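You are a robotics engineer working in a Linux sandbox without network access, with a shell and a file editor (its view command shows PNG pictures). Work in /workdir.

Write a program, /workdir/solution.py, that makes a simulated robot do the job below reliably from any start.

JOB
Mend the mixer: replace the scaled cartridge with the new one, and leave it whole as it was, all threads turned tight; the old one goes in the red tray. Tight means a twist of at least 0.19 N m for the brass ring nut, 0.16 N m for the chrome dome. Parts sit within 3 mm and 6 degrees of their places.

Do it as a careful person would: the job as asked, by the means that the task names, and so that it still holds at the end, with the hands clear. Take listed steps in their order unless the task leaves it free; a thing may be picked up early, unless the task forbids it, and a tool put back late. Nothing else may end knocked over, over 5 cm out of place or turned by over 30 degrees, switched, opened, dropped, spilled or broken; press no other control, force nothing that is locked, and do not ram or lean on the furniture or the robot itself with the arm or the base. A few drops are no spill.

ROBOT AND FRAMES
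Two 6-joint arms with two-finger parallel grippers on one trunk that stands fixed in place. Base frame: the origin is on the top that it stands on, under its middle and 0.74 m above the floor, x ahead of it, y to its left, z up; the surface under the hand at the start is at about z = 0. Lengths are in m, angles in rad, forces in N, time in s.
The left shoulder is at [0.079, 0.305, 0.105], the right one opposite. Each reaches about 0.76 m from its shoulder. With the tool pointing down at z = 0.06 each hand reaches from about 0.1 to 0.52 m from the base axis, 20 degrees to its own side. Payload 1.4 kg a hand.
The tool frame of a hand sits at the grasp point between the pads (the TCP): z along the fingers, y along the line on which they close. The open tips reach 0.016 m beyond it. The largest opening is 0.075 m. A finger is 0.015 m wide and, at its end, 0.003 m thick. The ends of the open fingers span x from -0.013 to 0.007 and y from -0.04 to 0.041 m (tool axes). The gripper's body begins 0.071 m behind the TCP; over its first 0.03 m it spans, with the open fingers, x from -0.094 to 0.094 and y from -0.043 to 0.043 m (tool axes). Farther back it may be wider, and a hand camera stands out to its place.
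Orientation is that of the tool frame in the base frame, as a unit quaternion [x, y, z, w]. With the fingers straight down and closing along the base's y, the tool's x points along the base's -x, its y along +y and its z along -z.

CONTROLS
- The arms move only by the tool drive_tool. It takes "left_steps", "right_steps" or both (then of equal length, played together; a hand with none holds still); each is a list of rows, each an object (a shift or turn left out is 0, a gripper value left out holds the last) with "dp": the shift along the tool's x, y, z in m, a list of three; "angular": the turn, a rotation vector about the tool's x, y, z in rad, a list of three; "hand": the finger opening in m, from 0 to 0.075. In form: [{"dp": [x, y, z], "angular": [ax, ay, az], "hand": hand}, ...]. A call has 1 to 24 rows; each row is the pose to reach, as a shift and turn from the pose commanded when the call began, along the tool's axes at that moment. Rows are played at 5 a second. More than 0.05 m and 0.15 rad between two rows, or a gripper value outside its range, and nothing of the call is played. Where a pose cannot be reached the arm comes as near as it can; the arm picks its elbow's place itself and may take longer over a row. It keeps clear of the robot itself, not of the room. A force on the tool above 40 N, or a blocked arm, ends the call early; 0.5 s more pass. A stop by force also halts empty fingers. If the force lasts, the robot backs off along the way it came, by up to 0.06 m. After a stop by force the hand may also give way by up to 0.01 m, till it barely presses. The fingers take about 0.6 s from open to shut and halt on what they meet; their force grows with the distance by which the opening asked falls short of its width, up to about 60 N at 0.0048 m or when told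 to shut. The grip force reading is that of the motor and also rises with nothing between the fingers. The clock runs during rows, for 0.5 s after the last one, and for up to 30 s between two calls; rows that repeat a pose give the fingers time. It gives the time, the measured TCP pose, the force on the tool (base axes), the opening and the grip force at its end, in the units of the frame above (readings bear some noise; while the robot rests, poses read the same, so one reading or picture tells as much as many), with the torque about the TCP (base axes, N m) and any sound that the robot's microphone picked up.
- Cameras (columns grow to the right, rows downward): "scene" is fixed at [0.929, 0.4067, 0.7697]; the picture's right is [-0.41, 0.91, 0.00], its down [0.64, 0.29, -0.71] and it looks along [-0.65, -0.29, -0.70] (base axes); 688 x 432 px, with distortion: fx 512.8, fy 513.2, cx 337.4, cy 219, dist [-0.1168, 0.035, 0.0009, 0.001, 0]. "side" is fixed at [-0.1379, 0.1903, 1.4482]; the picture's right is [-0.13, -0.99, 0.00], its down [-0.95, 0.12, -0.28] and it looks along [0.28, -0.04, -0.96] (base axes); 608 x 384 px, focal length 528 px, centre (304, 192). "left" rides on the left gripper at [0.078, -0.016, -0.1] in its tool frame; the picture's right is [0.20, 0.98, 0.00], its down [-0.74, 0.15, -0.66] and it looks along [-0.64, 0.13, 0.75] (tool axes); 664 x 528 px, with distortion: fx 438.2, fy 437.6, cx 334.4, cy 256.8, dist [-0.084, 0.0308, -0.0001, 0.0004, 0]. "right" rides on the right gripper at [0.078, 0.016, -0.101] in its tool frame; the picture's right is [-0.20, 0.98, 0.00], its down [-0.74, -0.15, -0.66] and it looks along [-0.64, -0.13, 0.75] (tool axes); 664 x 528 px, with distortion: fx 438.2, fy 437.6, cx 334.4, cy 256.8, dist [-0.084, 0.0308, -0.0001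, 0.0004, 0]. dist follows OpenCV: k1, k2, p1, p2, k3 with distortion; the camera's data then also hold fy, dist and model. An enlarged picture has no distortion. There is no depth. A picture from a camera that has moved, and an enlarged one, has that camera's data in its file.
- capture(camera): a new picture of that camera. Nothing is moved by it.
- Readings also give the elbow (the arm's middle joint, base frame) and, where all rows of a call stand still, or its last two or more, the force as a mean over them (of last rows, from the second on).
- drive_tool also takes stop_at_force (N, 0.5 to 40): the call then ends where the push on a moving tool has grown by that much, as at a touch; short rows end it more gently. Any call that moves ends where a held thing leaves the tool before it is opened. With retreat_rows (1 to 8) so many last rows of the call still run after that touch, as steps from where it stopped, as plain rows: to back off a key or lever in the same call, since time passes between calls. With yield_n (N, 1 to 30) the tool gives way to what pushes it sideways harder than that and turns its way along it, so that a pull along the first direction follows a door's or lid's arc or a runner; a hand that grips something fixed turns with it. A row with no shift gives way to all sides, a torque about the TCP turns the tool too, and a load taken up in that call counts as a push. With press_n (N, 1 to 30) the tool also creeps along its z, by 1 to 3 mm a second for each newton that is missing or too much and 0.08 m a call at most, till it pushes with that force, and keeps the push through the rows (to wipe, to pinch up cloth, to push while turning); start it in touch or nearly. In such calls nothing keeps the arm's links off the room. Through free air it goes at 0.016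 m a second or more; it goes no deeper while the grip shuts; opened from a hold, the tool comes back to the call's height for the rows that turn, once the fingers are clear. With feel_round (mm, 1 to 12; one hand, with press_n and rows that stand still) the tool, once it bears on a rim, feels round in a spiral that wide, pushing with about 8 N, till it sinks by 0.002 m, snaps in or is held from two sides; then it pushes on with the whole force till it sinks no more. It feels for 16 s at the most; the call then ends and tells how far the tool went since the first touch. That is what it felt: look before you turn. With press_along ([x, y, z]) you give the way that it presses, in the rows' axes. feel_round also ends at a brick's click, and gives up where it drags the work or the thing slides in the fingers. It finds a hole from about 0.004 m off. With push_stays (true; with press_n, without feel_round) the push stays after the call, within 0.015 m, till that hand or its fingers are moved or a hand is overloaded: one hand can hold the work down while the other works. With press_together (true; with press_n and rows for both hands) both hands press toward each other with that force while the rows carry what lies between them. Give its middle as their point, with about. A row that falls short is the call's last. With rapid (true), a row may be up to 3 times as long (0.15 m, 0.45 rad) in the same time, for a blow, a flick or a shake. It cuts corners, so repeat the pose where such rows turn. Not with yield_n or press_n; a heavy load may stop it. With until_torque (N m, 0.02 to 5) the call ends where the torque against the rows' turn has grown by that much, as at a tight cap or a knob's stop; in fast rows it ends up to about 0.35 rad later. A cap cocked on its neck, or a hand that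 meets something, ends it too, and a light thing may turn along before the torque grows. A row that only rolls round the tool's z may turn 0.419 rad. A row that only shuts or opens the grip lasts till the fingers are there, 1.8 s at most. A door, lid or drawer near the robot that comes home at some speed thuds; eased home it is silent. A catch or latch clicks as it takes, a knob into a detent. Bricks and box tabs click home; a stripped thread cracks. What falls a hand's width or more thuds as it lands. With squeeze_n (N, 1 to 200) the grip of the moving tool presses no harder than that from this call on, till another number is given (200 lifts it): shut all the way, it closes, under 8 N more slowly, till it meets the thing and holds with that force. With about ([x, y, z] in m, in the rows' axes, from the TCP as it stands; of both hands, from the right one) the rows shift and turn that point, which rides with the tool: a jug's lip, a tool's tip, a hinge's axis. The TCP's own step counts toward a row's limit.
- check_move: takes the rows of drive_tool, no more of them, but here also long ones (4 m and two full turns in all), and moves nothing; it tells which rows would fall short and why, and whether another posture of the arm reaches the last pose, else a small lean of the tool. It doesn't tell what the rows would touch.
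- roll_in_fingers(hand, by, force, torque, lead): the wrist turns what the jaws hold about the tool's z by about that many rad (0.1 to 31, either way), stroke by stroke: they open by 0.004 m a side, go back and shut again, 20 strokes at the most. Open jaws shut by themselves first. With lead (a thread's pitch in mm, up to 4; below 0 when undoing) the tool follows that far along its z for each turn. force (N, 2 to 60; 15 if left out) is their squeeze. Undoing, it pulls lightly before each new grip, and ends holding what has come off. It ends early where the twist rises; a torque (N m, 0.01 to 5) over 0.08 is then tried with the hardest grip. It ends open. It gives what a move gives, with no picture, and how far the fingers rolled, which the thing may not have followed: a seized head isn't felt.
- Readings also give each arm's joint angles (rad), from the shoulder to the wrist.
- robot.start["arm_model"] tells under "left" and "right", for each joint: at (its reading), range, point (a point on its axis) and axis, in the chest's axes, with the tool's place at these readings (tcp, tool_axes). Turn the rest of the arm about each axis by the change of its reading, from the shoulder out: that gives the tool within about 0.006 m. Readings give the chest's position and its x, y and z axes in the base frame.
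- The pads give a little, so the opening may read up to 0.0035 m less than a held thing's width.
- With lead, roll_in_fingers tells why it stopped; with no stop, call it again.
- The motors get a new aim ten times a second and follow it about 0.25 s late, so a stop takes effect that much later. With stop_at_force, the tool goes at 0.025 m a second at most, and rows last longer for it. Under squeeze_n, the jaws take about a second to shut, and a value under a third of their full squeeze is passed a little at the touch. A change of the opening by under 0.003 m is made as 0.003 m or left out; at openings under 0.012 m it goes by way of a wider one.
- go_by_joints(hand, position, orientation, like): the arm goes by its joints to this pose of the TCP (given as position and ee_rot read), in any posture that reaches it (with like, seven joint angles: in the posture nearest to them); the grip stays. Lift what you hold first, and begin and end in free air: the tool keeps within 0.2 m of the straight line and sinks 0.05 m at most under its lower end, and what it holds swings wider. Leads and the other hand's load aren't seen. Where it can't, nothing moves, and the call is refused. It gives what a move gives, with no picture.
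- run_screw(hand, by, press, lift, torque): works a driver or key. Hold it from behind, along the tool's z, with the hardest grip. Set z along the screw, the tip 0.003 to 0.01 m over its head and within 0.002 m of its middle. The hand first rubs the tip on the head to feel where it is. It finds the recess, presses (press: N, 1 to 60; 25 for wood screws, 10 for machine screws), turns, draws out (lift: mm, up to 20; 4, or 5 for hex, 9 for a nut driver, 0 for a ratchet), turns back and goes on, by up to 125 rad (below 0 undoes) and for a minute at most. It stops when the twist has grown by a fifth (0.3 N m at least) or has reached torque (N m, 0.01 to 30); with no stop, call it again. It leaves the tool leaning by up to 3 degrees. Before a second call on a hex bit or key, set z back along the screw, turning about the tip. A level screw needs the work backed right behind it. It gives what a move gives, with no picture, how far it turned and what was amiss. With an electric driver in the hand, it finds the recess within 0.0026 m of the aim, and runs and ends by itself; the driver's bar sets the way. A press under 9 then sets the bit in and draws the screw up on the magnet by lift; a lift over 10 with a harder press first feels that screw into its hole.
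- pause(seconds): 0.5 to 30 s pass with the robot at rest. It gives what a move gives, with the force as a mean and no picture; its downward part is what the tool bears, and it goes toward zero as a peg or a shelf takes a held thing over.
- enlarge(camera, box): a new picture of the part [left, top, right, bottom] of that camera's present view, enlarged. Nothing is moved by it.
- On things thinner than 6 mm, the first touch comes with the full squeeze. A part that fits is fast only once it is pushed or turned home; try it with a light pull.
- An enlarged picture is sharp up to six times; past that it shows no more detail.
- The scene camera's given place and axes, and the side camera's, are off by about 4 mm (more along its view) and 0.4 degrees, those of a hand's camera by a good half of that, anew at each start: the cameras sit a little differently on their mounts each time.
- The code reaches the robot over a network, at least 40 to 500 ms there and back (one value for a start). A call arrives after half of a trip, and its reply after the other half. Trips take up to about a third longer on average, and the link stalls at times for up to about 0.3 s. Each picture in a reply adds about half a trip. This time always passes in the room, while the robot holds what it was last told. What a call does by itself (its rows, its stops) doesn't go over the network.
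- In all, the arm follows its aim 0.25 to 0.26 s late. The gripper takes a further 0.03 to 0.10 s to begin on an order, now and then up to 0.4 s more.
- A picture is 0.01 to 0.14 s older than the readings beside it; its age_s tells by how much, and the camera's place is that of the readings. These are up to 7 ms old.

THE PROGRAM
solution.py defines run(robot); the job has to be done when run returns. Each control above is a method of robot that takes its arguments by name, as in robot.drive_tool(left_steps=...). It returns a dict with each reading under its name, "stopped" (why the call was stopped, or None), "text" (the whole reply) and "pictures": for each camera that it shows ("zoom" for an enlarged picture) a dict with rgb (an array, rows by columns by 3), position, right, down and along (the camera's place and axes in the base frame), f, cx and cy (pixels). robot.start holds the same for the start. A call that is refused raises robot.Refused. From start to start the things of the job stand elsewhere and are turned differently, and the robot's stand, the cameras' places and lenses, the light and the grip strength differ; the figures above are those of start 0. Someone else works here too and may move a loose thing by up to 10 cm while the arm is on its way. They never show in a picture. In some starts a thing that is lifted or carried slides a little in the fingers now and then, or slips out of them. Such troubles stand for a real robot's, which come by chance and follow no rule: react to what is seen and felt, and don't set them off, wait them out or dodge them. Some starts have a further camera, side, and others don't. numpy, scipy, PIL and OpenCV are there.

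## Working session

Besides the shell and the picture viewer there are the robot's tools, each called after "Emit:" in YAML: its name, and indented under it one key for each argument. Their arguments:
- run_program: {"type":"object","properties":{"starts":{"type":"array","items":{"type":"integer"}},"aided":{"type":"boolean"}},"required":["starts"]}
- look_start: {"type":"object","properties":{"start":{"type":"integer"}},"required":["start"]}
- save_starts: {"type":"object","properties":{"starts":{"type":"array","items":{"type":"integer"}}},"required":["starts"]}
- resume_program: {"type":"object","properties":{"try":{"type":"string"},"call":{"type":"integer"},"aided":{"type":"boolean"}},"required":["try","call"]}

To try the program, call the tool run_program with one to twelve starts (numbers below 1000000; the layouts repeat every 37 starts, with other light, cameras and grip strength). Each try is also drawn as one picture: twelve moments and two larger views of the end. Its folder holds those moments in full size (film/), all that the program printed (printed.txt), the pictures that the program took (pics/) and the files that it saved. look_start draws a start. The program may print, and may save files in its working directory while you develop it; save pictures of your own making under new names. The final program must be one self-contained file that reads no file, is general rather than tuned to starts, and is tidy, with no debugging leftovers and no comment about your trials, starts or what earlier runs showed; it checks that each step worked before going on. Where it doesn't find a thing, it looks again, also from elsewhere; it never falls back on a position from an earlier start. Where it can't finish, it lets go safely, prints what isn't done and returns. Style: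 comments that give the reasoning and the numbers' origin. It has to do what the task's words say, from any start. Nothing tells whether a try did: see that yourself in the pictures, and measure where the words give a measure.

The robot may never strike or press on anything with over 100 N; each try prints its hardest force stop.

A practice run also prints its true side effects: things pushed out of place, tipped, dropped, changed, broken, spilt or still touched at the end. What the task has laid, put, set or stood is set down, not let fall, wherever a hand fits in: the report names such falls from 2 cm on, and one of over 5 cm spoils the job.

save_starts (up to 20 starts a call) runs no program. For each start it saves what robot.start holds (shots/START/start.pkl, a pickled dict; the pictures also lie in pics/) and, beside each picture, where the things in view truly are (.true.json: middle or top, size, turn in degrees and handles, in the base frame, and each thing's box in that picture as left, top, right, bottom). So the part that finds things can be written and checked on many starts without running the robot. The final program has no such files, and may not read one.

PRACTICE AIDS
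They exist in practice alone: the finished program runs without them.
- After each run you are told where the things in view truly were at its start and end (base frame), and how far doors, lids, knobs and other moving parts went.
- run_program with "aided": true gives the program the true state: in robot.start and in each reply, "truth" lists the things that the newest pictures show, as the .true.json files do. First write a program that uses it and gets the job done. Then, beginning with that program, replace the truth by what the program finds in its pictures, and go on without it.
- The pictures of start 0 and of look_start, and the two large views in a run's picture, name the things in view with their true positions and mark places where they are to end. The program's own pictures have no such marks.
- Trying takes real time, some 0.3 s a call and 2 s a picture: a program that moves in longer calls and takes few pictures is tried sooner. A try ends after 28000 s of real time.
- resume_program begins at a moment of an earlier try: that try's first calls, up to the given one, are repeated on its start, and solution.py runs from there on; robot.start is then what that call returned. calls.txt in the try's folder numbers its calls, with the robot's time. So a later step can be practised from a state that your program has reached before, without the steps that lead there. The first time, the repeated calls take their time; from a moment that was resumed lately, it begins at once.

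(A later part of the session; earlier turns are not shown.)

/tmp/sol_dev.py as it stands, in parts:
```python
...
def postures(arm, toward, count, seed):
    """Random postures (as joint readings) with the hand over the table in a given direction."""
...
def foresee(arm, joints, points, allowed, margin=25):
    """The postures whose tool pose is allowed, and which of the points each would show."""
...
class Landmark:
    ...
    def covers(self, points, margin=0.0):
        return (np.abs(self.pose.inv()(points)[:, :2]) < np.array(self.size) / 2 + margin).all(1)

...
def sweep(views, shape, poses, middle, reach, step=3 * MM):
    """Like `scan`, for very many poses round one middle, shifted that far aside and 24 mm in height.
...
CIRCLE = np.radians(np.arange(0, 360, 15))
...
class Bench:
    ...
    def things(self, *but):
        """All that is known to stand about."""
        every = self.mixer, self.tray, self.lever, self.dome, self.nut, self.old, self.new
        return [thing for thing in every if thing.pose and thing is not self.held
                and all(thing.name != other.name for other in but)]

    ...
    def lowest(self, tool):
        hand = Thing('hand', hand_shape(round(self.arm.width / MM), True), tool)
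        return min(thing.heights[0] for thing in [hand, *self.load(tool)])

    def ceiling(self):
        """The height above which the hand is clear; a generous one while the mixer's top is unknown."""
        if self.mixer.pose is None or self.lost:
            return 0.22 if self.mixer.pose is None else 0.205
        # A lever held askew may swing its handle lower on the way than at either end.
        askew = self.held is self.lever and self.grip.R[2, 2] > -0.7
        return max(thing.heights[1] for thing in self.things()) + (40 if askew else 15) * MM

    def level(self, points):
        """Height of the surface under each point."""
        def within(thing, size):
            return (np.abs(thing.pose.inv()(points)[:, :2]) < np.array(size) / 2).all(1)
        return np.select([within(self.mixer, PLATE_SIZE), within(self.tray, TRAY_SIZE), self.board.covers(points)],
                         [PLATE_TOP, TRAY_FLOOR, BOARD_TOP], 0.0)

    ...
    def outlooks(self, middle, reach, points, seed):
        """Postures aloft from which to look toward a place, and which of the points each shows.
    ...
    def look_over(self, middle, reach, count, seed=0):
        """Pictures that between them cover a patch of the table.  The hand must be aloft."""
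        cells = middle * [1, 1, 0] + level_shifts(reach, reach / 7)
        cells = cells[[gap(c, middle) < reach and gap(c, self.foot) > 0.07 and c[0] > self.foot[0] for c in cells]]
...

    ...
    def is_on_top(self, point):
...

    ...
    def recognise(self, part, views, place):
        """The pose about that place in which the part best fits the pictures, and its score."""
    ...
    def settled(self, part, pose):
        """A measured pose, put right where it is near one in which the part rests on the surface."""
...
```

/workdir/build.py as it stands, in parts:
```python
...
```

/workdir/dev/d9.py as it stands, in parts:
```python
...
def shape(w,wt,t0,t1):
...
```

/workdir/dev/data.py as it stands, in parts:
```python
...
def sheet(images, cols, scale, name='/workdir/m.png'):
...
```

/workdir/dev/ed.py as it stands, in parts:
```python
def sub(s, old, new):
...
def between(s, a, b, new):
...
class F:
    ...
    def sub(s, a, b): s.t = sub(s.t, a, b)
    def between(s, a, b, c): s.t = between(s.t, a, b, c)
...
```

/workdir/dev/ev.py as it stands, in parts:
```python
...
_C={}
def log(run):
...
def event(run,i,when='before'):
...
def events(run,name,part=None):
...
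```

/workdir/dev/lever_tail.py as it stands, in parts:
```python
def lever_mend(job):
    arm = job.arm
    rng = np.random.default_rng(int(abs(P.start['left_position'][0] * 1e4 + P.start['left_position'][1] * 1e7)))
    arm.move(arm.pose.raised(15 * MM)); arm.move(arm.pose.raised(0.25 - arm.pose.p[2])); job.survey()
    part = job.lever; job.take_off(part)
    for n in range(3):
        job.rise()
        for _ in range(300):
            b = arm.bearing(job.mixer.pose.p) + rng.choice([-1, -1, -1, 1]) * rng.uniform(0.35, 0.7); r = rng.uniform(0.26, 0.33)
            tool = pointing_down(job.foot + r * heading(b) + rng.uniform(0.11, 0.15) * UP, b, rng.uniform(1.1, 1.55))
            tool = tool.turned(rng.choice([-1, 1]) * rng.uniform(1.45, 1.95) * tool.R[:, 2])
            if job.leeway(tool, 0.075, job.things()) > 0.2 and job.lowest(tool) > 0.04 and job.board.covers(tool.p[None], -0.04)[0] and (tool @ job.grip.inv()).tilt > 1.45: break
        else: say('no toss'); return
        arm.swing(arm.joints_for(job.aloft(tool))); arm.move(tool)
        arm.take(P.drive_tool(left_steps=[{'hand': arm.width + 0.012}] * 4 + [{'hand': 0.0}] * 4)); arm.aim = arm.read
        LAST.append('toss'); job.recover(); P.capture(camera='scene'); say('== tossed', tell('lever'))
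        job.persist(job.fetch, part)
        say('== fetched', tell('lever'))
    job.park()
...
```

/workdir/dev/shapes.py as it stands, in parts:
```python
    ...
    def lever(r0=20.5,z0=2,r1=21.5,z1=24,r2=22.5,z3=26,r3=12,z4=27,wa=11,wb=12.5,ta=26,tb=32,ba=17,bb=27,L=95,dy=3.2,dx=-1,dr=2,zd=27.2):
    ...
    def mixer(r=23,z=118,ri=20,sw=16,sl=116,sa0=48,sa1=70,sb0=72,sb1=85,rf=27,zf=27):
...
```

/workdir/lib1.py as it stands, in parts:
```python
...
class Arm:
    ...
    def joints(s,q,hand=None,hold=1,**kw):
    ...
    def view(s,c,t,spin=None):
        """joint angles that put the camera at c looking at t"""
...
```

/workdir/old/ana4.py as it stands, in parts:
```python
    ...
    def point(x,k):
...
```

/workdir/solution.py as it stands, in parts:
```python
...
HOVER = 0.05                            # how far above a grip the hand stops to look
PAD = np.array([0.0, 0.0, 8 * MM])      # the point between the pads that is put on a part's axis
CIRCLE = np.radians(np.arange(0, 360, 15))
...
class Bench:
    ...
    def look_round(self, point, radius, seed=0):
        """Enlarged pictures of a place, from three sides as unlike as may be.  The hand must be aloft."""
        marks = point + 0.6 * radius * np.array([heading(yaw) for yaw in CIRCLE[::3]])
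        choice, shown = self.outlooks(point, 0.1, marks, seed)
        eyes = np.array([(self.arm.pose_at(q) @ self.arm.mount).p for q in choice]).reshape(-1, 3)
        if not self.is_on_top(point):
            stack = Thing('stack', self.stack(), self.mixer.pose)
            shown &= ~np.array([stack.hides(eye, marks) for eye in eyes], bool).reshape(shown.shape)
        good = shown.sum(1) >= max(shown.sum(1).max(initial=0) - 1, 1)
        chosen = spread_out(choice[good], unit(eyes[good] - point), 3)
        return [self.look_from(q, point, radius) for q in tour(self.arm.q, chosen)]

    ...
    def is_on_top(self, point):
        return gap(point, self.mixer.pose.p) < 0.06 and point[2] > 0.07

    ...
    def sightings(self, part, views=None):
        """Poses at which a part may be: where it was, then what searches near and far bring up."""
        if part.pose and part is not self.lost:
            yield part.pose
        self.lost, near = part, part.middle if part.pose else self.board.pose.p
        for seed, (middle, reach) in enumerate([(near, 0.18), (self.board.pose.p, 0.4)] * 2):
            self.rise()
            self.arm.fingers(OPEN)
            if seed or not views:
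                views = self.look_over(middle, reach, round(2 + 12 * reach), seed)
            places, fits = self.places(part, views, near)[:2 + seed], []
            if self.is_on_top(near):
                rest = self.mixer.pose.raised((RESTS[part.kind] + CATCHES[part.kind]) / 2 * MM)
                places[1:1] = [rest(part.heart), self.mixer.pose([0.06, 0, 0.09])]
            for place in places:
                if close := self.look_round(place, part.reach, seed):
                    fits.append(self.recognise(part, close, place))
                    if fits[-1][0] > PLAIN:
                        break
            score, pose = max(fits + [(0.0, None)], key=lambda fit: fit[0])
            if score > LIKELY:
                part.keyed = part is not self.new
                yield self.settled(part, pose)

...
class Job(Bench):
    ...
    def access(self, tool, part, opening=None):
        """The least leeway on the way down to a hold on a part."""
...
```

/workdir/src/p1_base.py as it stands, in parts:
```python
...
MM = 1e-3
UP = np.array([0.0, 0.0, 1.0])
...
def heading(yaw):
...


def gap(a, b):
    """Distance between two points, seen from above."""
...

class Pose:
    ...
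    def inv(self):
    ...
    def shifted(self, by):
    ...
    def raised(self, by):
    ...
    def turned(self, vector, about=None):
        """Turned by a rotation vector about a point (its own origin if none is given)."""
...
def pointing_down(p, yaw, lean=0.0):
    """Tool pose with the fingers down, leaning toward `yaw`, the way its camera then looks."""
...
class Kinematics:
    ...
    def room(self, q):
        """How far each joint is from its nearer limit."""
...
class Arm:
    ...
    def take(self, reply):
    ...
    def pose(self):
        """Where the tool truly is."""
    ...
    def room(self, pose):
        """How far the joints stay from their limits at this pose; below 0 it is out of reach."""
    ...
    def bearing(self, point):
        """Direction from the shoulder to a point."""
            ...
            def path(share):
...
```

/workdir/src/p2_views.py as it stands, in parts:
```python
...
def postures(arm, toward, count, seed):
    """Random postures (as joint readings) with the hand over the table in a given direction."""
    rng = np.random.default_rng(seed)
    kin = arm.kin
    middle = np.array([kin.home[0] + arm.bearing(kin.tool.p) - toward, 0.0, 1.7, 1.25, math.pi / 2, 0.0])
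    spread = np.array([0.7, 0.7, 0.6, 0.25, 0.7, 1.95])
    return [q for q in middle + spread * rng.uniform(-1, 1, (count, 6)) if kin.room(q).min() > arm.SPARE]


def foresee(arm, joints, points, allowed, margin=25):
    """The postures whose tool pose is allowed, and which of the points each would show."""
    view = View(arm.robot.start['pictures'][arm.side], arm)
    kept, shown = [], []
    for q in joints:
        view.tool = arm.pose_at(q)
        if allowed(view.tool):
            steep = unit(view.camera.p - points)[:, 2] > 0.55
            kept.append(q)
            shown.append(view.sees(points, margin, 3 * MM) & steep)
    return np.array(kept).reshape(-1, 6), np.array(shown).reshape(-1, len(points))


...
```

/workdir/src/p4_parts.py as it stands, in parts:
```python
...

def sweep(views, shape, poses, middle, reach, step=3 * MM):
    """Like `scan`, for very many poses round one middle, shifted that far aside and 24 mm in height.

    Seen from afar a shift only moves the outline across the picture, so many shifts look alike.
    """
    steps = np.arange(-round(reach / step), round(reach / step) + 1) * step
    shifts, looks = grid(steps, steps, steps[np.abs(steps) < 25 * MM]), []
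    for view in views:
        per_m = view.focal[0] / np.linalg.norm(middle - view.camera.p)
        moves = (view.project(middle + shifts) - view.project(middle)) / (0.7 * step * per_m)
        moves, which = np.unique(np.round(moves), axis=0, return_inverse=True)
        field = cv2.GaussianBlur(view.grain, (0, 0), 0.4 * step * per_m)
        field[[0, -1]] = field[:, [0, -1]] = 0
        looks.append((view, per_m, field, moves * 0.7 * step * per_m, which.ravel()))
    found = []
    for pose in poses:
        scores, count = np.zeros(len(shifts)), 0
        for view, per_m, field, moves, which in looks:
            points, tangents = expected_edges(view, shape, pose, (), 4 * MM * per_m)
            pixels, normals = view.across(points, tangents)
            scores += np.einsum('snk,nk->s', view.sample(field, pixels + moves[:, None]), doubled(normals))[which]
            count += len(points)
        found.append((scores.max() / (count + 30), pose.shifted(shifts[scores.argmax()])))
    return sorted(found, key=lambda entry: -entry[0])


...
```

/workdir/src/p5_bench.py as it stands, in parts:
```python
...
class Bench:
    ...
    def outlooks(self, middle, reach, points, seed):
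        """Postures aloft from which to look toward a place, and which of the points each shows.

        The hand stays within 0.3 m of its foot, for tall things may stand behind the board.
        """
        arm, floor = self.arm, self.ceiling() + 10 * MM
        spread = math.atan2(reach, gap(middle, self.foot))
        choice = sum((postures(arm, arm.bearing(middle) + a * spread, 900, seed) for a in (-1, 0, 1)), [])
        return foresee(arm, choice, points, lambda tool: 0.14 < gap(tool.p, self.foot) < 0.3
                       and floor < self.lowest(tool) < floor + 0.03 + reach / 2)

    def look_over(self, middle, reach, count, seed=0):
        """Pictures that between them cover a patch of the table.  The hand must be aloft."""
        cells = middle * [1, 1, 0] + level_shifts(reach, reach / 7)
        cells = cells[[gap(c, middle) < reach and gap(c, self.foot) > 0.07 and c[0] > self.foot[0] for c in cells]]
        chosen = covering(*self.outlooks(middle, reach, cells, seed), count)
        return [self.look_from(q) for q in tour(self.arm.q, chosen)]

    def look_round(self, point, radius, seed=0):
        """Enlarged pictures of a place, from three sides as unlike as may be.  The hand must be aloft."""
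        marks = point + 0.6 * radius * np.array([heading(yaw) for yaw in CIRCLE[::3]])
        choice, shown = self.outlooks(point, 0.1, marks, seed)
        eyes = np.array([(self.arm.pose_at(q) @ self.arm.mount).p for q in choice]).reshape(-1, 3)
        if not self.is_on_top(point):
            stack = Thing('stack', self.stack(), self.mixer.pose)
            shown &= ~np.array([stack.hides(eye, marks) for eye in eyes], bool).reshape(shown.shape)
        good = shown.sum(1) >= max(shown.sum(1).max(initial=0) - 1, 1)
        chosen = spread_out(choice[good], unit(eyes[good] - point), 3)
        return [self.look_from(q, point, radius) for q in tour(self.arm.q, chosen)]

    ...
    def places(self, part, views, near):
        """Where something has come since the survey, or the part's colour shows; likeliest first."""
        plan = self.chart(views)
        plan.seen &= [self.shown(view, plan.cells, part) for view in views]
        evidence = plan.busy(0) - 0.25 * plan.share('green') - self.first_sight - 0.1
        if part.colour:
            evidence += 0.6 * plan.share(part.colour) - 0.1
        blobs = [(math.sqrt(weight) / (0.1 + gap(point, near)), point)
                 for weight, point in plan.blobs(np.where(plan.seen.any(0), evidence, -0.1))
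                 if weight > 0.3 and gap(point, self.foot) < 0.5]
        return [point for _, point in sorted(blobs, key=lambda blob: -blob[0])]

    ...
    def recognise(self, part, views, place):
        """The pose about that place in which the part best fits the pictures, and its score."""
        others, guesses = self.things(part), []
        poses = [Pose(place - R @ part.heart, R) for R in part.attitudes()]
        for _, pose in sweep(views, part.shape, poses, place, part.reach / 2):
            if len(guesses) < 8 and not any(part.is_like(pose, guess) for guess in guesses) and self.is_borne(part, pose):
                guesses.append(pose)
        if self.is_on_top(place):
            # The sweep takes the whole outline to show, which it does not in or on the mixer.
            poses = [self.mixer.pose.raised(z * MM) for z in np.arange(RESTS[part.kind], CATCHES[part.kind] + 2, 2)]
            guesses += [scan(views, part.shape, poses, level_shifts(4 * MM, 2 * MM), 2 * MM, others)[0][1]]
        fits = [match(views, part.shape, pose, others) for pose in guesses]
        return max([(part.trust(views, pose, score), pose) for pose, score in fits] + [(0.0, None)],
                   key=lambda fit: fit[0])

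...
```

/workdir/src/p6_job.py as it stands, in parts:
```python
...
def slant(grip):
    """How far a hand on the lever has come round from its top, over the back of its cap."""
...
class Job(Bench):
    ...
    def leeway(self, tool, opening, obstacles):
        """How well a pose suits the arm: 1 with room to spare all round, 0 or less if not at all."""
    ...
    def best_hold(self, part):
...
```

```bash
cd /workdir; cat runs/038_start141/notes.txt | cut -c1-200; grep -h recognise runs/038_*/notes.txt | cut -c1-160; cd dev; cat > d40.py <<'E'
from ev import *
r='038_start140'; job,V,e=event(r,len(log(r)['events'])-1,'after'); arm=job.arm; rng=np.random.default_rng(0)
job.take(job.lever,job.lever.pose.inv()@job.best_hold(job.lever)); arm.width=0.044; print(slant(job.grip),job.grip.R[1,1])
for _ in range(12):
    b = arm.bearing(job.mixer.pose.p) + rng.choice([-1, -1, -1, 1]) * rng.uniform(0.35, 0.7); r = rng.uniform(0.26, 0.33)
    tool = pointing_down(job.foot + r * heading(b) + rng.uniform(0.11, 0.15) * UP, b, rng.uniform(1.1, 1.55))
    tool = tool.turned(rng.choice([-1, 1]) * rng.uniform(1.45, 1.95) * tool.R[:, 2])
    print(job.leeway(tool, 0.075, job.things()), job.lowest(tool), job.board.covers(tool.p[None], -0.04)[0], (tool @ job.grip.inv()).tilt)
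E
python d40.py
```

```text
[  0] drops {}
[ 36]   e0 places new v15 2 [] d=[-232.2  141.6   12. ] ; d=[-13.8 -26.1  34.7] | true new d=[-242.   137.9   -9. ] yaw=-74 tilt=90
[ 41]   e1 recognise new v17 0.47 [] mine d=[-242.   141.5   24.9] yaw=90 tilt=92 | true new d=[-242.   137.9   -9. ] yaw=-74 tilt=90
[ 47]   e2 recognise new v20 0.0 []  | true new d=[-242.   137.9   -9. ] yaw=-74 tilt=90
[ 51]   e3 measure_mixer  v21 True [0.66] moved [0.6 0.5 0.2] z=0.2
[ 55]   closed w=43.9 true lever d=[  0.    0.1 136. ] yaw=0 tilt=0
[ 56]    ! heard: pop
[ 57] no toss
[ 41]   e1 recognise new v17 0.61 [] mine d=[-133.   157.7   15.4] yaw=179 tilt=0 | true new d=[-131.  157.   10.] yaw=96 tilt=0
[ 41]   e1 recognise new v17 0.47 [] mine d=[-242.   141.5   24.9] yaw=90 tilt=92 | true new d=[-242.   137.9   -9. ] yaw=-74 tilt=90
[ 47]   e2 recognise new v20 0.0 []  | true new d=[-242.   137.9   -9. ] yaw=-74 tilt=90
[ 42]   e1 recognise new v18 0.59 [] mine d=[-104.1  197.2    9.7] yaw=-179 tilt=0 | true new d=[-104.  195.   10.] yaw=-49 tilt=0
[ 40]   e1 recognise new v16 0.37 [] mine d=[-96.1  98.9  64.8] yaw=104 tilt=146 | true new d=[-98. 103.  10.] yaw=149 tilt=0
[ 42]   e2 recognise new v17 0.25 [] mine d=[-278.6  101.9   20. ] yaw=12 tilt=94 | true new d=[-98. 103.  10.] yaw=149 tilt=0
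[ 44]   e1 recognise new v18 0.57 [] mine d=[-95.  204.4  10.2] yaw=178 tilt=0 | true new d=[-95. 203.  10.] yaw=-115 tilt=0
[ 44]   e1 recognise new v18 0.54 [] mine d=[-92.4 172.4   7.6] yaw=175 tilt=1 | true new d=[-91. 171.  10.] yaw=148 tilt=0
-0.3500000000000003 -0.9999999999999999
-1.0 0.042356847241746085 True 1.5848102056765363
-1.0 0.10599457654738423 True 1.4325182255689584
-1.0 0.061949849368004344 True 1.5445546576644564
-1.0 0.06036441672202084 True 1.480740437108759
0.3537349210773062 0.09410794366613243 True 1.4876040190995392
-1.0 0.10222059496781452 True 1.3625745365670545
0.2895396039077003 0.08596103345592104 True 1.3840243043904032
0.7237709242413022 0.10449739491949377 True 1.289310721767181
-1.0 0.07683445991816837 True 1.4676914432559058
0.7794396491456201 0.11265314911937609 True 1.1946261740304402
-0.2685524881087907 0.08809160312929562 True 1.327458356859212
-1.0 0.05023472917290496 False 1.5086981703667104
```

```bash
cd /workdir/dev; cat > d41.py <<'E'
from ev import *
tiles=[]
for r in ('038_start143','038_start141','038_start140'):
    i=events(r,'recognise')[0]; job,V,e=event(r,i); tiles+=[v.rgb for v in V]; point=e['args'][0]; radius=0.055
    marks = point + 0.6 * radius * np.array([heading(yaw) for yaw in CIRCLE[::3]])
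    choice, shown = job.outlooks(point, 0.1, marks, 0); print(r,point,len(choice),np.bincount(shown.sum(1)))
sheet(tiles,5,0.4)
E
python d41.py
```

```text
038_start143 [0.23 0.3  0.02] 196 [169   6   7   1   6   3   3   0   1]
038_start141 [0.15 0.39 0.01] 194 [185   2   2   3   0   2]
038_start140 [0.2  0.35 0.02] 198 [183   2   2   5   2   1   1   1   1]
```

View /workdir/m.png

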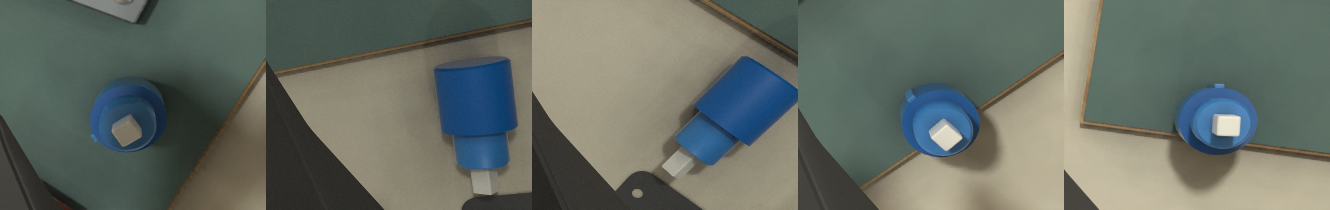

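```bash
cd /workdir/dev && cat > e6.py <<'E'
from ed import *
with F('p2') as f:
    f.sub('''    return [q for q in middle + spread * rng.uniform(-1, 1, (count, 6)) if kin.room(q).min() > arm.SPARE]
''','''    return middle + spread * rng.uniform(-1, 1, (count, 6))
''')
    f.sub('''    for q in joints:
        view.tool''','''    for q in joints[arm.kin.room(joints).min(1) > arm.SPARE]:
        view.tool''')
with F('p5') as f:
    f.between('''        arm, floor = self.arm, self.ceiling() + 10 * MM
''','    def look_over(','''        arm, floor = self.arm, self.ceiling() + 10 * MM
        spread = math.atan2(reach, gap(middle, self.foot))

        def allowed(tool):
            return 0.14 < gap(tool.p, self.foot) < 0.3 and floor < self.lowest(tool) < floor + 0.03 + reach / 2
        choice = np.concatenate([postures(arm, arm.bearing(middle) + a * spread, 900, seed) for a in (-1, 0, 1)])
        choice, shown = foresee(arm, choice, points, allowed)
        # Few postures show a place near the foot, so more are tried round the best ones.
        best = np.repeat(choice[np.argsort(-shown.sum(1))[:16]], 100, 0)
        more = foresee(arm, np.random.default_rng(seed).normal(best, 0.2), points, allowed)
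        return np.r_[choice, more[0]], np.r_[shown, more[1]]

''')
    f.sub("good = shown.sum(1) >= max(shown.sum(1).max(initial=0) - 1, 1)","good = shown.sum(1) >= max([1, *np.sort(shown.sum(1))[-20:][:1]])")
    f.sub('''        for _, pose in sweep(views, part.shape, poses, place, part.reach / 2):
''','''        if not self.is_on_top(place):
            floor = self.level(place[None])[0]
            poses = [pose.raised(floor - pose(part.shape.corners)[:, 2].min()) for pose in poses]
        for _, pose in sweep(views, part.shape, poses, place, part.reach / 2, 0.024 if self.is_on_top(place) else 0.012):
''')
    f.sub("return [point for _, point in sorted(blobs, key=lambda blob: -blob[0])]","return [point + part.centre / 4 for _, point in sorted(blobs, key=lambda blob: -blob[0])]")
with F('p4') as f:
    f.sub('def sweep(views, shape, poses, middle, reach, step=3 * MM):','def sweep(views, shape, poses, middle, reach, rise, step=3 * MM):')
    f.sub('shifted that far aside and 24 mm in height.','shifted that far aside and in height.')
    f.sub('steps[np.abs(steps) < 25 * MM])','steps[np.abs(steps) < rise + step / 2])')
    f.sub('''        found.append((scores.max() / (count + 30), pose.shifted(shifts[scores.argmax()])))
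''','''        # Where the pictures leave the height open, the least change of it wins.
        scores = scores / (count + 30) - 0.02 * np.abs(shifts[:, 2]) / rise
        found.append((scores.max(), pose.shifted(shifts[scores.argmax()])))
''')
E
python e6.py; cat >> d41.py <<'E'
job,V,e=event('038_start143',1); s,p=job.recognise(job.new,V,e['args'][0]); print(s,p.tilt)
E
python d41.py; cat > d42.py <<'E'
from ev import *
import os,time,sys
RUNS=sorted(os.path.basename(p) for p in glob.glob('/workdir/runs/037_*')); out=[]
for r in RUNS:
    for i in events(r,'toss'):
        job,V,e=event(r,i); part=getattr(job,e['part']); t0=time.time()
        s,p=job.recognise(part,V[e['nover']:],e['place']); p=job.settled(part,p)
        out.append(f"{r[-3:]} {e['part']} {e['truth'][e['part']]['tilt']}/{np.degrees(p.tilt):.0f} {s:.2f} {time.time()-t0:.0f}s")
print(' | '.join(out))
E
python d42.py
```

```text
038_start143 [0.23 0.3  0.02] 514 [328  32  27  25  28  25  17   3  29]
038_start141 [0.15 0.39 0.01] 569 [465  18  20  25  13  17   8   1   2]
038_start140 [0.2  0.35 0.02] 530 [367  19  28  36  21  26   8   5  20]
0.5936753999982083 0.009373920244646249
127 lever 81/79 0.58 12s | 128 lever 59/58 0.71 12s | 129 lever 1/0 0.74 10s | 129 dome 180/180 0.57 3s | 129 nut 180/180 0.66 3s | 129 old 90/90 0.48 3s | 129 new 90/90 0.66 3s | 130 lever 0/1 0.65 10s | 131 lever 7/13 0.54 10s | 131 dome 180/180 0.50 3s | 131 nut 0/1 0.69 3s | 131 old 0/0 0.37 2s | 131 new 0/0 0.55 2s | 132 lever 176/177 0.60 9s | 132 dome 180/180 0.54 3s | 132 nut 151/153 0.65 3s | 132 old 0/0 0.48 3s | 132 new 60/60 0.62 3s | 133 lever 11/91 0.41 7s | 133 dome 180/180 0.53 3s | 133 old 90/90 0.55 3s | 134 lever 56/56 0.63 10s | 135 lever 0/2 0.67 9s | 136 lever 161/162 0.61 10s | 136 dome 34/42 0.37 3s | 136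 new 115/115 0.74 3s | 138 lever 175/177 0.43 11s | 138 dome 0/0 0.52 2s | 138 nut 0/0 0.63 3s | 138 old 90/90 0.53 2s | 138 new 90/90 0.66 3s | 139 lever 0/0 0.69 8s | 139 dome 180/180 0.53 2s | 139 nut 0/1 0.67 3s | 139 old 89/90 0.24 3s | 139 new 90/90 0.69 3s
```

```bash
cd /workdir/dev && cat > d43.py <<'E'
from ev import *
tiles=[]
for r in ('037_start133','037_start131'):
    job,V,e=event(r,events(r,'toss','lever')[0]); print(e['centre'],job.mixer.pose.inv()(e['centre']),job.level(e['centre'][None])); tiles+=[v.rgb for v in V[e['nover']:]]
sheet(tiles,6,0.33)
E
python d43.py
```

```text
[0.26 0.2  0.1 ] [ 0.08 -0.    0.1 ] [0.01]
[0.31 0.41 0.04] [ 0.   -0.22  0.04] [0.01]
```

View /workdir/m.png

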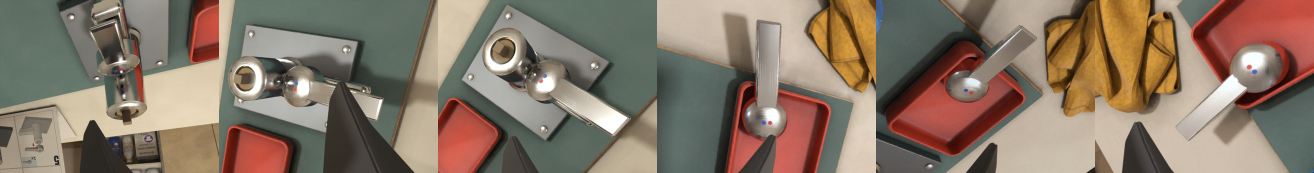

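```bash
cd /workdir/dev && cat > e7.py <<'E'
from ed import *
with F('p5') as f:
    f.sub("        if not self.is_on_top(point):\n","        if point[2] < HIGH:\n")
    f.sub("        if not self.is_on_top(place):\n","        if place[2] < HIGH:\n")
    f.sub("0.024 if self.is_on_top(place) else 0.012","0.012 if place[2] < HIGH else 0.024")
    f.sub("< 0.06 and point[2] > 0.07","< 0.06 and point[2] > HIGH")
    f.sub("self.mixer.pose([0.06, 0, 0.09])","self.mixer.pose([0.065, 0, 0.095])")
    f.sub("PAD = np","HIGH = 0.07                             # only what rests on the mixer has its middle above this\nPAD = np")
with F('dev/lever_tail.py') as f:
    f.between("            tool = pointing_down(","        else: say","""            tool = pointing_down(job.foot + r * heading(b) + rng.uniform(0.1, 0.17) * UP, b + rng.uniform(-1.9, 1.9), rng.choice([-1, -1, 1]) * rng.uniform(1.0, 1.6))
            tool = tool.turned(rng.uniform(-1.0, 1.0) * tool.R[:, 2])
            if (tool @ job.grip.inv()).tilt > 1.65 - _ / 5000 and 0.02 < job.lowest(tool) < 0.06 and job.board.covers(tool.p[None], -0.04)[0] and job.access(tool, part) > 0.2: break
""")
    f.sub("range(300)","range(3000)")
E
python e7.py; cd ..; python build.py; cat dev/lever_tail.py >> solution.py
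```

```text
(no output)
```

Emit:
run_program:
  starts: [140,141,142,143,145,146]
  aided: true

```text
start 140: the program ran to its end; ended at 260 s after 124 calls; force stops 0; side effects: none; picture: runs/039_start140/film.png
truly, at the start (base frame, m): new cartridge middle [0.204, 0.352, 0.047], turned -84.0 degrees; chrome dome middle [0.335, 0.195, 0.126], turned -180.0 degrees; tap lever middle [0.299, 0.195, 0.152], turned -180.0 degrees; scrap top [0.36, 0.345, 0.014], turned -90.0 degrees; red tray middle [0.36, 0.345, 0.023], turned -90.0 degrees; basin mixer middle [0.317, 0.195, 0.064], turned -180.0 degrees; tap board middle [0.32, 0.12, 0.005], turned -90.0 degrees; basin mixer leaflet middle [0.59, -0.128, 0.133], turned -93.0 degrees; yellow t-shirt middle [0.49, 0.532, 0.022], its own corners (two of the hem, then the upper outer ends) [[0.513, 0.481, 0.003], [0.484, 0.536, 0.002], [0.552, 0.564, 0.001], [0.375, 0.488, 0.002]], the middle of its top edge [0.455, 0.577, 0.002], 22% lying open
truly, at the end (base frame, m): new cartridge middle [0.204, 0.352, 0.047], turned -84.0 degrees; brass ring nut middle [0.335, 0.195, 0.121], turned 180.0 degrees; chrome dome middle [0.335, 0.195, 0.126], turned -180.0 degrees; tap lever middle [0.342, 0.415, 0.038], turned 80.0 degrees; scaled cartridge middle [0.335, 0.194, 0.113], turned -180.0 degrees; scrap top [0.359, 0.345, 0.014], turned -90.0 degrees; red tray middle [0.359, 0.345, 0.023], turned -90.0 degrees; basin mixer middle [0.317, 0.195, 0.064], turned -180.0 degrees; basin mixer leaflet middle [0.59, -0.128, 0.133], turned -93.0 degrees; yellow t-shirt middle [0.49, 0.532, 0.022], its own corners (two of the hem, then the upper outer ends) [[0.513, 0.481, 0.003], [0.484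, 0.536, 0.002], [0.552, 0.564, 0.001], [0.375, 0.488, 0.002]], the middle of its top edge [0.455, 0.577, 0.002], 22% lying open; tap board middle [0.32, 0.12, 0.005], turned -90.0 degrees
EXC Mishap('a move is out of reach') [122]   RECOVER toss w=0.0 z=128 true lever d=[  0.7 184.5  13. ] yaw=-100 tilt=8
calls 124 views 36 real 335 cpu 48

start 141: the program ran to its end; ended at 323 s after 154 calls; force stops 0; side effects: none; picture: runs/039_start141/film.png
truly, at the start (base frame, m): new cartridge middle [0.14, 0.385, 0.016], turned 87.0 degrees; chrome dome middle [0.382, 0.247, 0.126], turned 161.0 degrees; tap lever middle [0.348, 0.259, 0.152], turned 161.0 degrees; scrap top [0.36, 0.445, 0.014], turned -90.0 degrees; red tray middle [0.36, 0.445, 0.023], turned -90.0 degrees; basin mixer middle [0.365, 0.253, 0.064], turned 161.0 degrees; tap board middle [0.32, 0.22, 0.005], turned -90.0 degrees; basin mixer leaflet middle [0.596, -0.061, 0.133], turned -91.0 degrees; yellow t-shirt middle [0.49, 0.632, 0.022], its own corners (two of the hem, then the upper outer ends) [[0.513, 0.581, 0.003], [0.484, 0.636, 0.002], [0.552, 0.664, 0.001], [0.375, 0.588, 0.002]], the middle of its top edge [0.455, 0.677, 0.002], 22% lying open
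truly, at the end (base frame, m): new cartridge middle [0.14, 0.385, 0.016], turned 87.0 degrees; chrome dome middle [0.382, 0.247, 0.126], turned 161.0 degrees; tap lever middle [0.258, 0.142, 0.022], turned -150.0 degrees; scaled cartridge middle [0.382, 0.246, 0.113], turned 162.0 degrees; scrap top [0.367, 0.445, 0.014], turned -90.0 degrees; tap board middle [0.32, 0.22, 0.005], turned -90.0 degrees; basin mixer middle [0.365, 0.253, 0.064], turned 161.0 degrees; basin mixer leaflet middle [0.596, -0.061, 0.133], turned -91.0 degrees; red tray middle [0.367, 0.445, 0.023], turned -90.0 degrees
truly, parts that move: iron heat dial turns from 0 (shut) to 270 (open) degrees: 0 at the start, 0 to 0 on the way, 0 at the end
EXC Mishap('a move is out of reach') [152]   RECOVER toss w=0.0 z=109 true lever d=[-92.8 -87.1   2. ] yaw=49 tilt=176
calls 154 views 41 real 450 cpu 53

start 142: the program ran to its end; ended at 641 s after 318 calls; force stops 0; side effects: none; picture: runs/039_start142/film.png
truly, at the start (base frame, m): new cartridge middle [0.231, 0.39, 0.047], turned 131.0 degrees; chrome dome middle [0.335, 0.195, 0.126], turned -180.0 degrees; tap lever middle [0.299, 0.195, 0.152], turned -180.0 degrees; scrap top [0.36, 0.345, 0.014], turned -90.0 degrees; red tray middle [0.36, 0.345, 0.023], turned -90.0 degrees; basin mixer middle [0.317, 0.195, 0.064], turned -180.0 degrees; basin mixer leaflet middle [0.577, -0.25, 0.133], turned -88.0 degrees; tap board middle [0.32, 0.12, 0.005], turned -90.0 degrees; yellow t-shirt middle [0.49, 0.532, 0.022], its own corners (two of the hem, then the upper outer ends) [[0.513, 0.481, 0.003], [0.484, 0.536, 0.002], [0.552, 0.564, 0.001], [0.375, 0.488, 0.002]], the middle of its top edge [0.455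, 0.577, 0.002], 22% lying open
truly, at the end (base frame, m): new cartridge middle [0.231, 0.39, 0.047], turned 131.0 degrees; chrome dome middle [0.335, 0.195, 0.126], turned -180.0 degrees; tap lever middle [0.196, 0.081, 0.026], turned 166.0 degrees; scaled cartridge middle [0.335, 0.194, 0.113], turned -180.0 degrees; scrap top [0.36, 0.345, 0.014], turned -90.0 degrees; tap board middle [0.32, 0.12, 0.005], turned -90.0 degrees; basin mixer middle [0.317, 0.195, 0.064], turned -180.0 degrees; basin mixer leaflet middle [0.577, -0.25, 0.133], turned -88.0 degrees; red tray middle [0.36, 0.345, 0.023], turned -90.0 degrees
Trying again: a move ended early: stopped in row 3 (left hand): the held thing left the tool; the commanded pose is now the measured one.
calls 318 views 72 real 840 cpu 100

start 143: the program ran to its end; ended at 108 s after 61 calls; force stops 0; side effects: bm lever is still touched; picture: runs/039_start143/film.png
truly, at the start (base frame, m): new cartridge middle [0.237, 0.298, 0.047], turned -31.0 degrees; chrome dome middle [0.335, 0.195, 0.126], turned -180.0 degrees; tap lever middle [0.299, 0.195, 0.152], turned -180.0 degrees; scrap top [0.27, 0.422, 0.014], turned 82.0 degrees; basin mixer middle [0.317, 0.195, 0.064], turned -180.0 degrees; basin mixer leaflet middle [0.573, -0.201, 0.133], turned -88.0 degrees; red tray middle [0.27, 0.423, 0.022], turned 82.0 degrees; tap board middle [0.32, 0.12, 0.005], turned -90.0 degrees; yellow t-shirt middle [0.49, 0.532, 0.022], its own corners (two of the hem, then the upper outer ends) [[0.513, 0.481, 0.003], [0.484, 0.536, 0.002], [0.552, 0.564, 0.001], [0.375, 0.488, 0.002]], the middle of its top edge [0.455, 0.577, 0.002], 22% lying open
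truly, at the end (base frame, m): new cartridge middle [0.237, 0.298, 0.047], turned -31.0 degrees; chrome dome middle [0.335, 0.195, 0.126], turned -180.0 degrees; tap lever middle [0.402, 0.348, 0.076], turned 105.0 degrees; scaled cartridge middle [0.335, 0.194, 0.113], turned -180.0 degrees; scrap top [0.27, 0.422, 0.014], turned 82.0 degrees; basin mixer middle [0.317, 0.195, 0.064], turned -180.0 degrees; basin mixer leaflet middle [0.573, -0.201, 0.133], turned -88.0 degrees; red tray middle [0.27, 0.423, 0.022], turned 82.0 degrees; tap board middle [0.32, 0.12, 0.005], turned -90.0 degrees; yellow t-shirt middle [0.49, 0.532, 0.022], its own corners (two of the hem, then the upper outer ends) [[0.513, 0.481, 0.003], [0.484, 0.536, 0.002], [0.552, 0.564, 0.001], [0.375, 0.488, 0.002]], the middle of its top edge [0.455, 0.577, 0.002], 22% lying open
EXC Mishap('a move is out of reach') [ 59]   RECOVER toss w=0.4 z=114 true lever d=[ 76.9 118.4  -2. ] yaw=-74 tilt=105
calls 61 views 20 real 153 cpu 15

start 145: the program ran to its end; ended at 844 s after 437 calls; force stops 0; side effects: none; picture: runs/039_start145/film.png
truly, at the start (base frame, m): new cartridge middle [0.24, 0.398, 0.047], turned 65.0 degrees; chrome dome middle [0.335, 0.195, 0.126], turned -180.0 degrees; tap lever middle [0.299, 0.195, 0.152], turned -180.0 degrees; scrap top [0.36, 0.345, 0.014], turned -90.0 degrees; red tray middle [0.36, 0.345, 0.023], turned -90.0 degrees; basin mixer middle [0.317, 0.195, 0.064], turned -180.0 degrees; basin mixer leaflet middle [0.589, -0.207, 0.133], turned -91.0 degrees; tap board middle [0.32, 0.12, 0.005], turned -90.0 degrees; yellow t-shirt middle [0.49, 0.532, 0.022], its own corners (two of the hem, then the upper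 outer ends) [[0.513, 0.481, 0.003], [0.484, 0.536, 0.002], [0.552, 0.564, 0.001], [0.375, 0.488, 0.002]], the middle of its top edge [0.455, 0.577, 0.002], 22% lying open
truly, at the end (base frame, m): new cartridge middle [0.24, 0.398, 0.047], turned 65.0 degrees; brass ring nut middle [0.335, 0.195, 0.121], turned -180.0 degrees; chrome dome middle [0.335, 0.195, 0.126], turned -180.0 degrees; tap lever middle [0.194, 0.075, 0.026], turned 166.0 degrees; scaled cartridge middle [0.335, 0.194, 0.113], turned -180.0 degrees; scrap top [0.36, 0.345, 0.014], turned -90.0 degrees; tap board middle [0.32, 0.12, 0.005], turned -90.0 degrees; basin mixer middle [0.317, 0.195, 0.064], turned -180.0 degrees; basin mixer leaflet middle [0.589, -0.207, 0.133], turned -91.0 degrees; red tray middle [0.36, 0.345, 0.023], turned -90.0 degrees
Trying again: a move ended early: out of reach.
Trying again: a move ended early: out of reach.
Trying again: a move ended early: stopped in row 5 (left hand): the held thing left the tool; the commanded pose is now the measured one.
Trying again: a move ended early: stopped in row 5 (left hand): the held thing left the tool; the commanded pose is now the measured one.
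calls 437 views 106 real 1100 cpu 156

start 146: the program ran to its end; ended at 839 s after 323 calls; force stops 3, the hardest at 54 N; side effects: none; picture: runs/039_start146/film.png
truly, at the start (base frame, m): new cartridge middle [0.244, 0.366, 0.047], turned -32.0 degrees; chrome dome middle [0.335, 0.195, 0.126], turned -180.0 degrees; tap lever middle [0.299, 0.195, 0.152], turned -180.0 degrees; scrap top [0.36, 0.345, 0.014], turned -90.0 degrees; red tray middle [0.36, 0.345, 0.023], turned -90.0 degrees; basin mixer middle [0.317, 0.195, 0.064], turned -180.0 degrees; basin mixer leaflet middle [0.584, -0.218, 0.133], turned -96.0 degrees; tap board middle [0.32, 0.12, 0.005], turned -90.0 degrees; yellow t-shirt middle [0.49, 0.532, 0.022], its own corners (two of the hem, then the upper outer ends) [[0.513, 0.481, 0.003], [0.484, 0.536, 0.002], [0.552, 0.564, 0.001], [0.375, 0.488, 0.002]], the middle of its top edge [0.455, 0.577, 0.002], 22% lying open
truly, at the end (base frame, m): new cartridge middle [0.245, 0.366, 0.047], turned -32.0 degrees; brass ring nut middle [0.335, 0.195, 0.121], turned 180.0 degrees; chrome dome middle [0.335, 0.195, 0.126], turned 180.0 degrees; tap lever middle [0.32, 0.353, 0.034], turned -131.0 degrees; scaled cartridge middle [0.335, 0.194, 0.113], turned 180.0 degrees; scrap top [0.358, 0.349, 0.014], turned -90.0 degrees; basin mixer leaflet middle [0.584, -0.218, 0.133], turned -96.0 degrees; tap board middle [0.32, 0.12, 0.005], turned -90.0 degrees
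Trying again: a move ended early: stopped in row 2 (left hand): the force on the tool passed its limit at 54 N (the readings are from after the stop); the commanded pose is now the measured one.
Trying again: a move ended early: out of reach.
Trying again: a move ended early: stopped in row 2 (left hand): the force on the tool passed its limit at 48 N (the readings are from after the stop); the commanded pose is now the measured one.
Trying again: a move ended early: stopped in row 2 (left hand): the force on the tool passed its limit at 54 N (the readings are from after the stop); the commanded pose is now the measured one.
Trying again: a move ended early: out of reach.
Trying again: a move ended early: out of reach.
EXC GiveUp('the lever gave trouble time and again') [323]    ! left hand out of reach, approached as far as the arm can: row 1 (row 1: the arm would meet the robot's body; s
calls 323 views 124 real 1092 cpu 286
```

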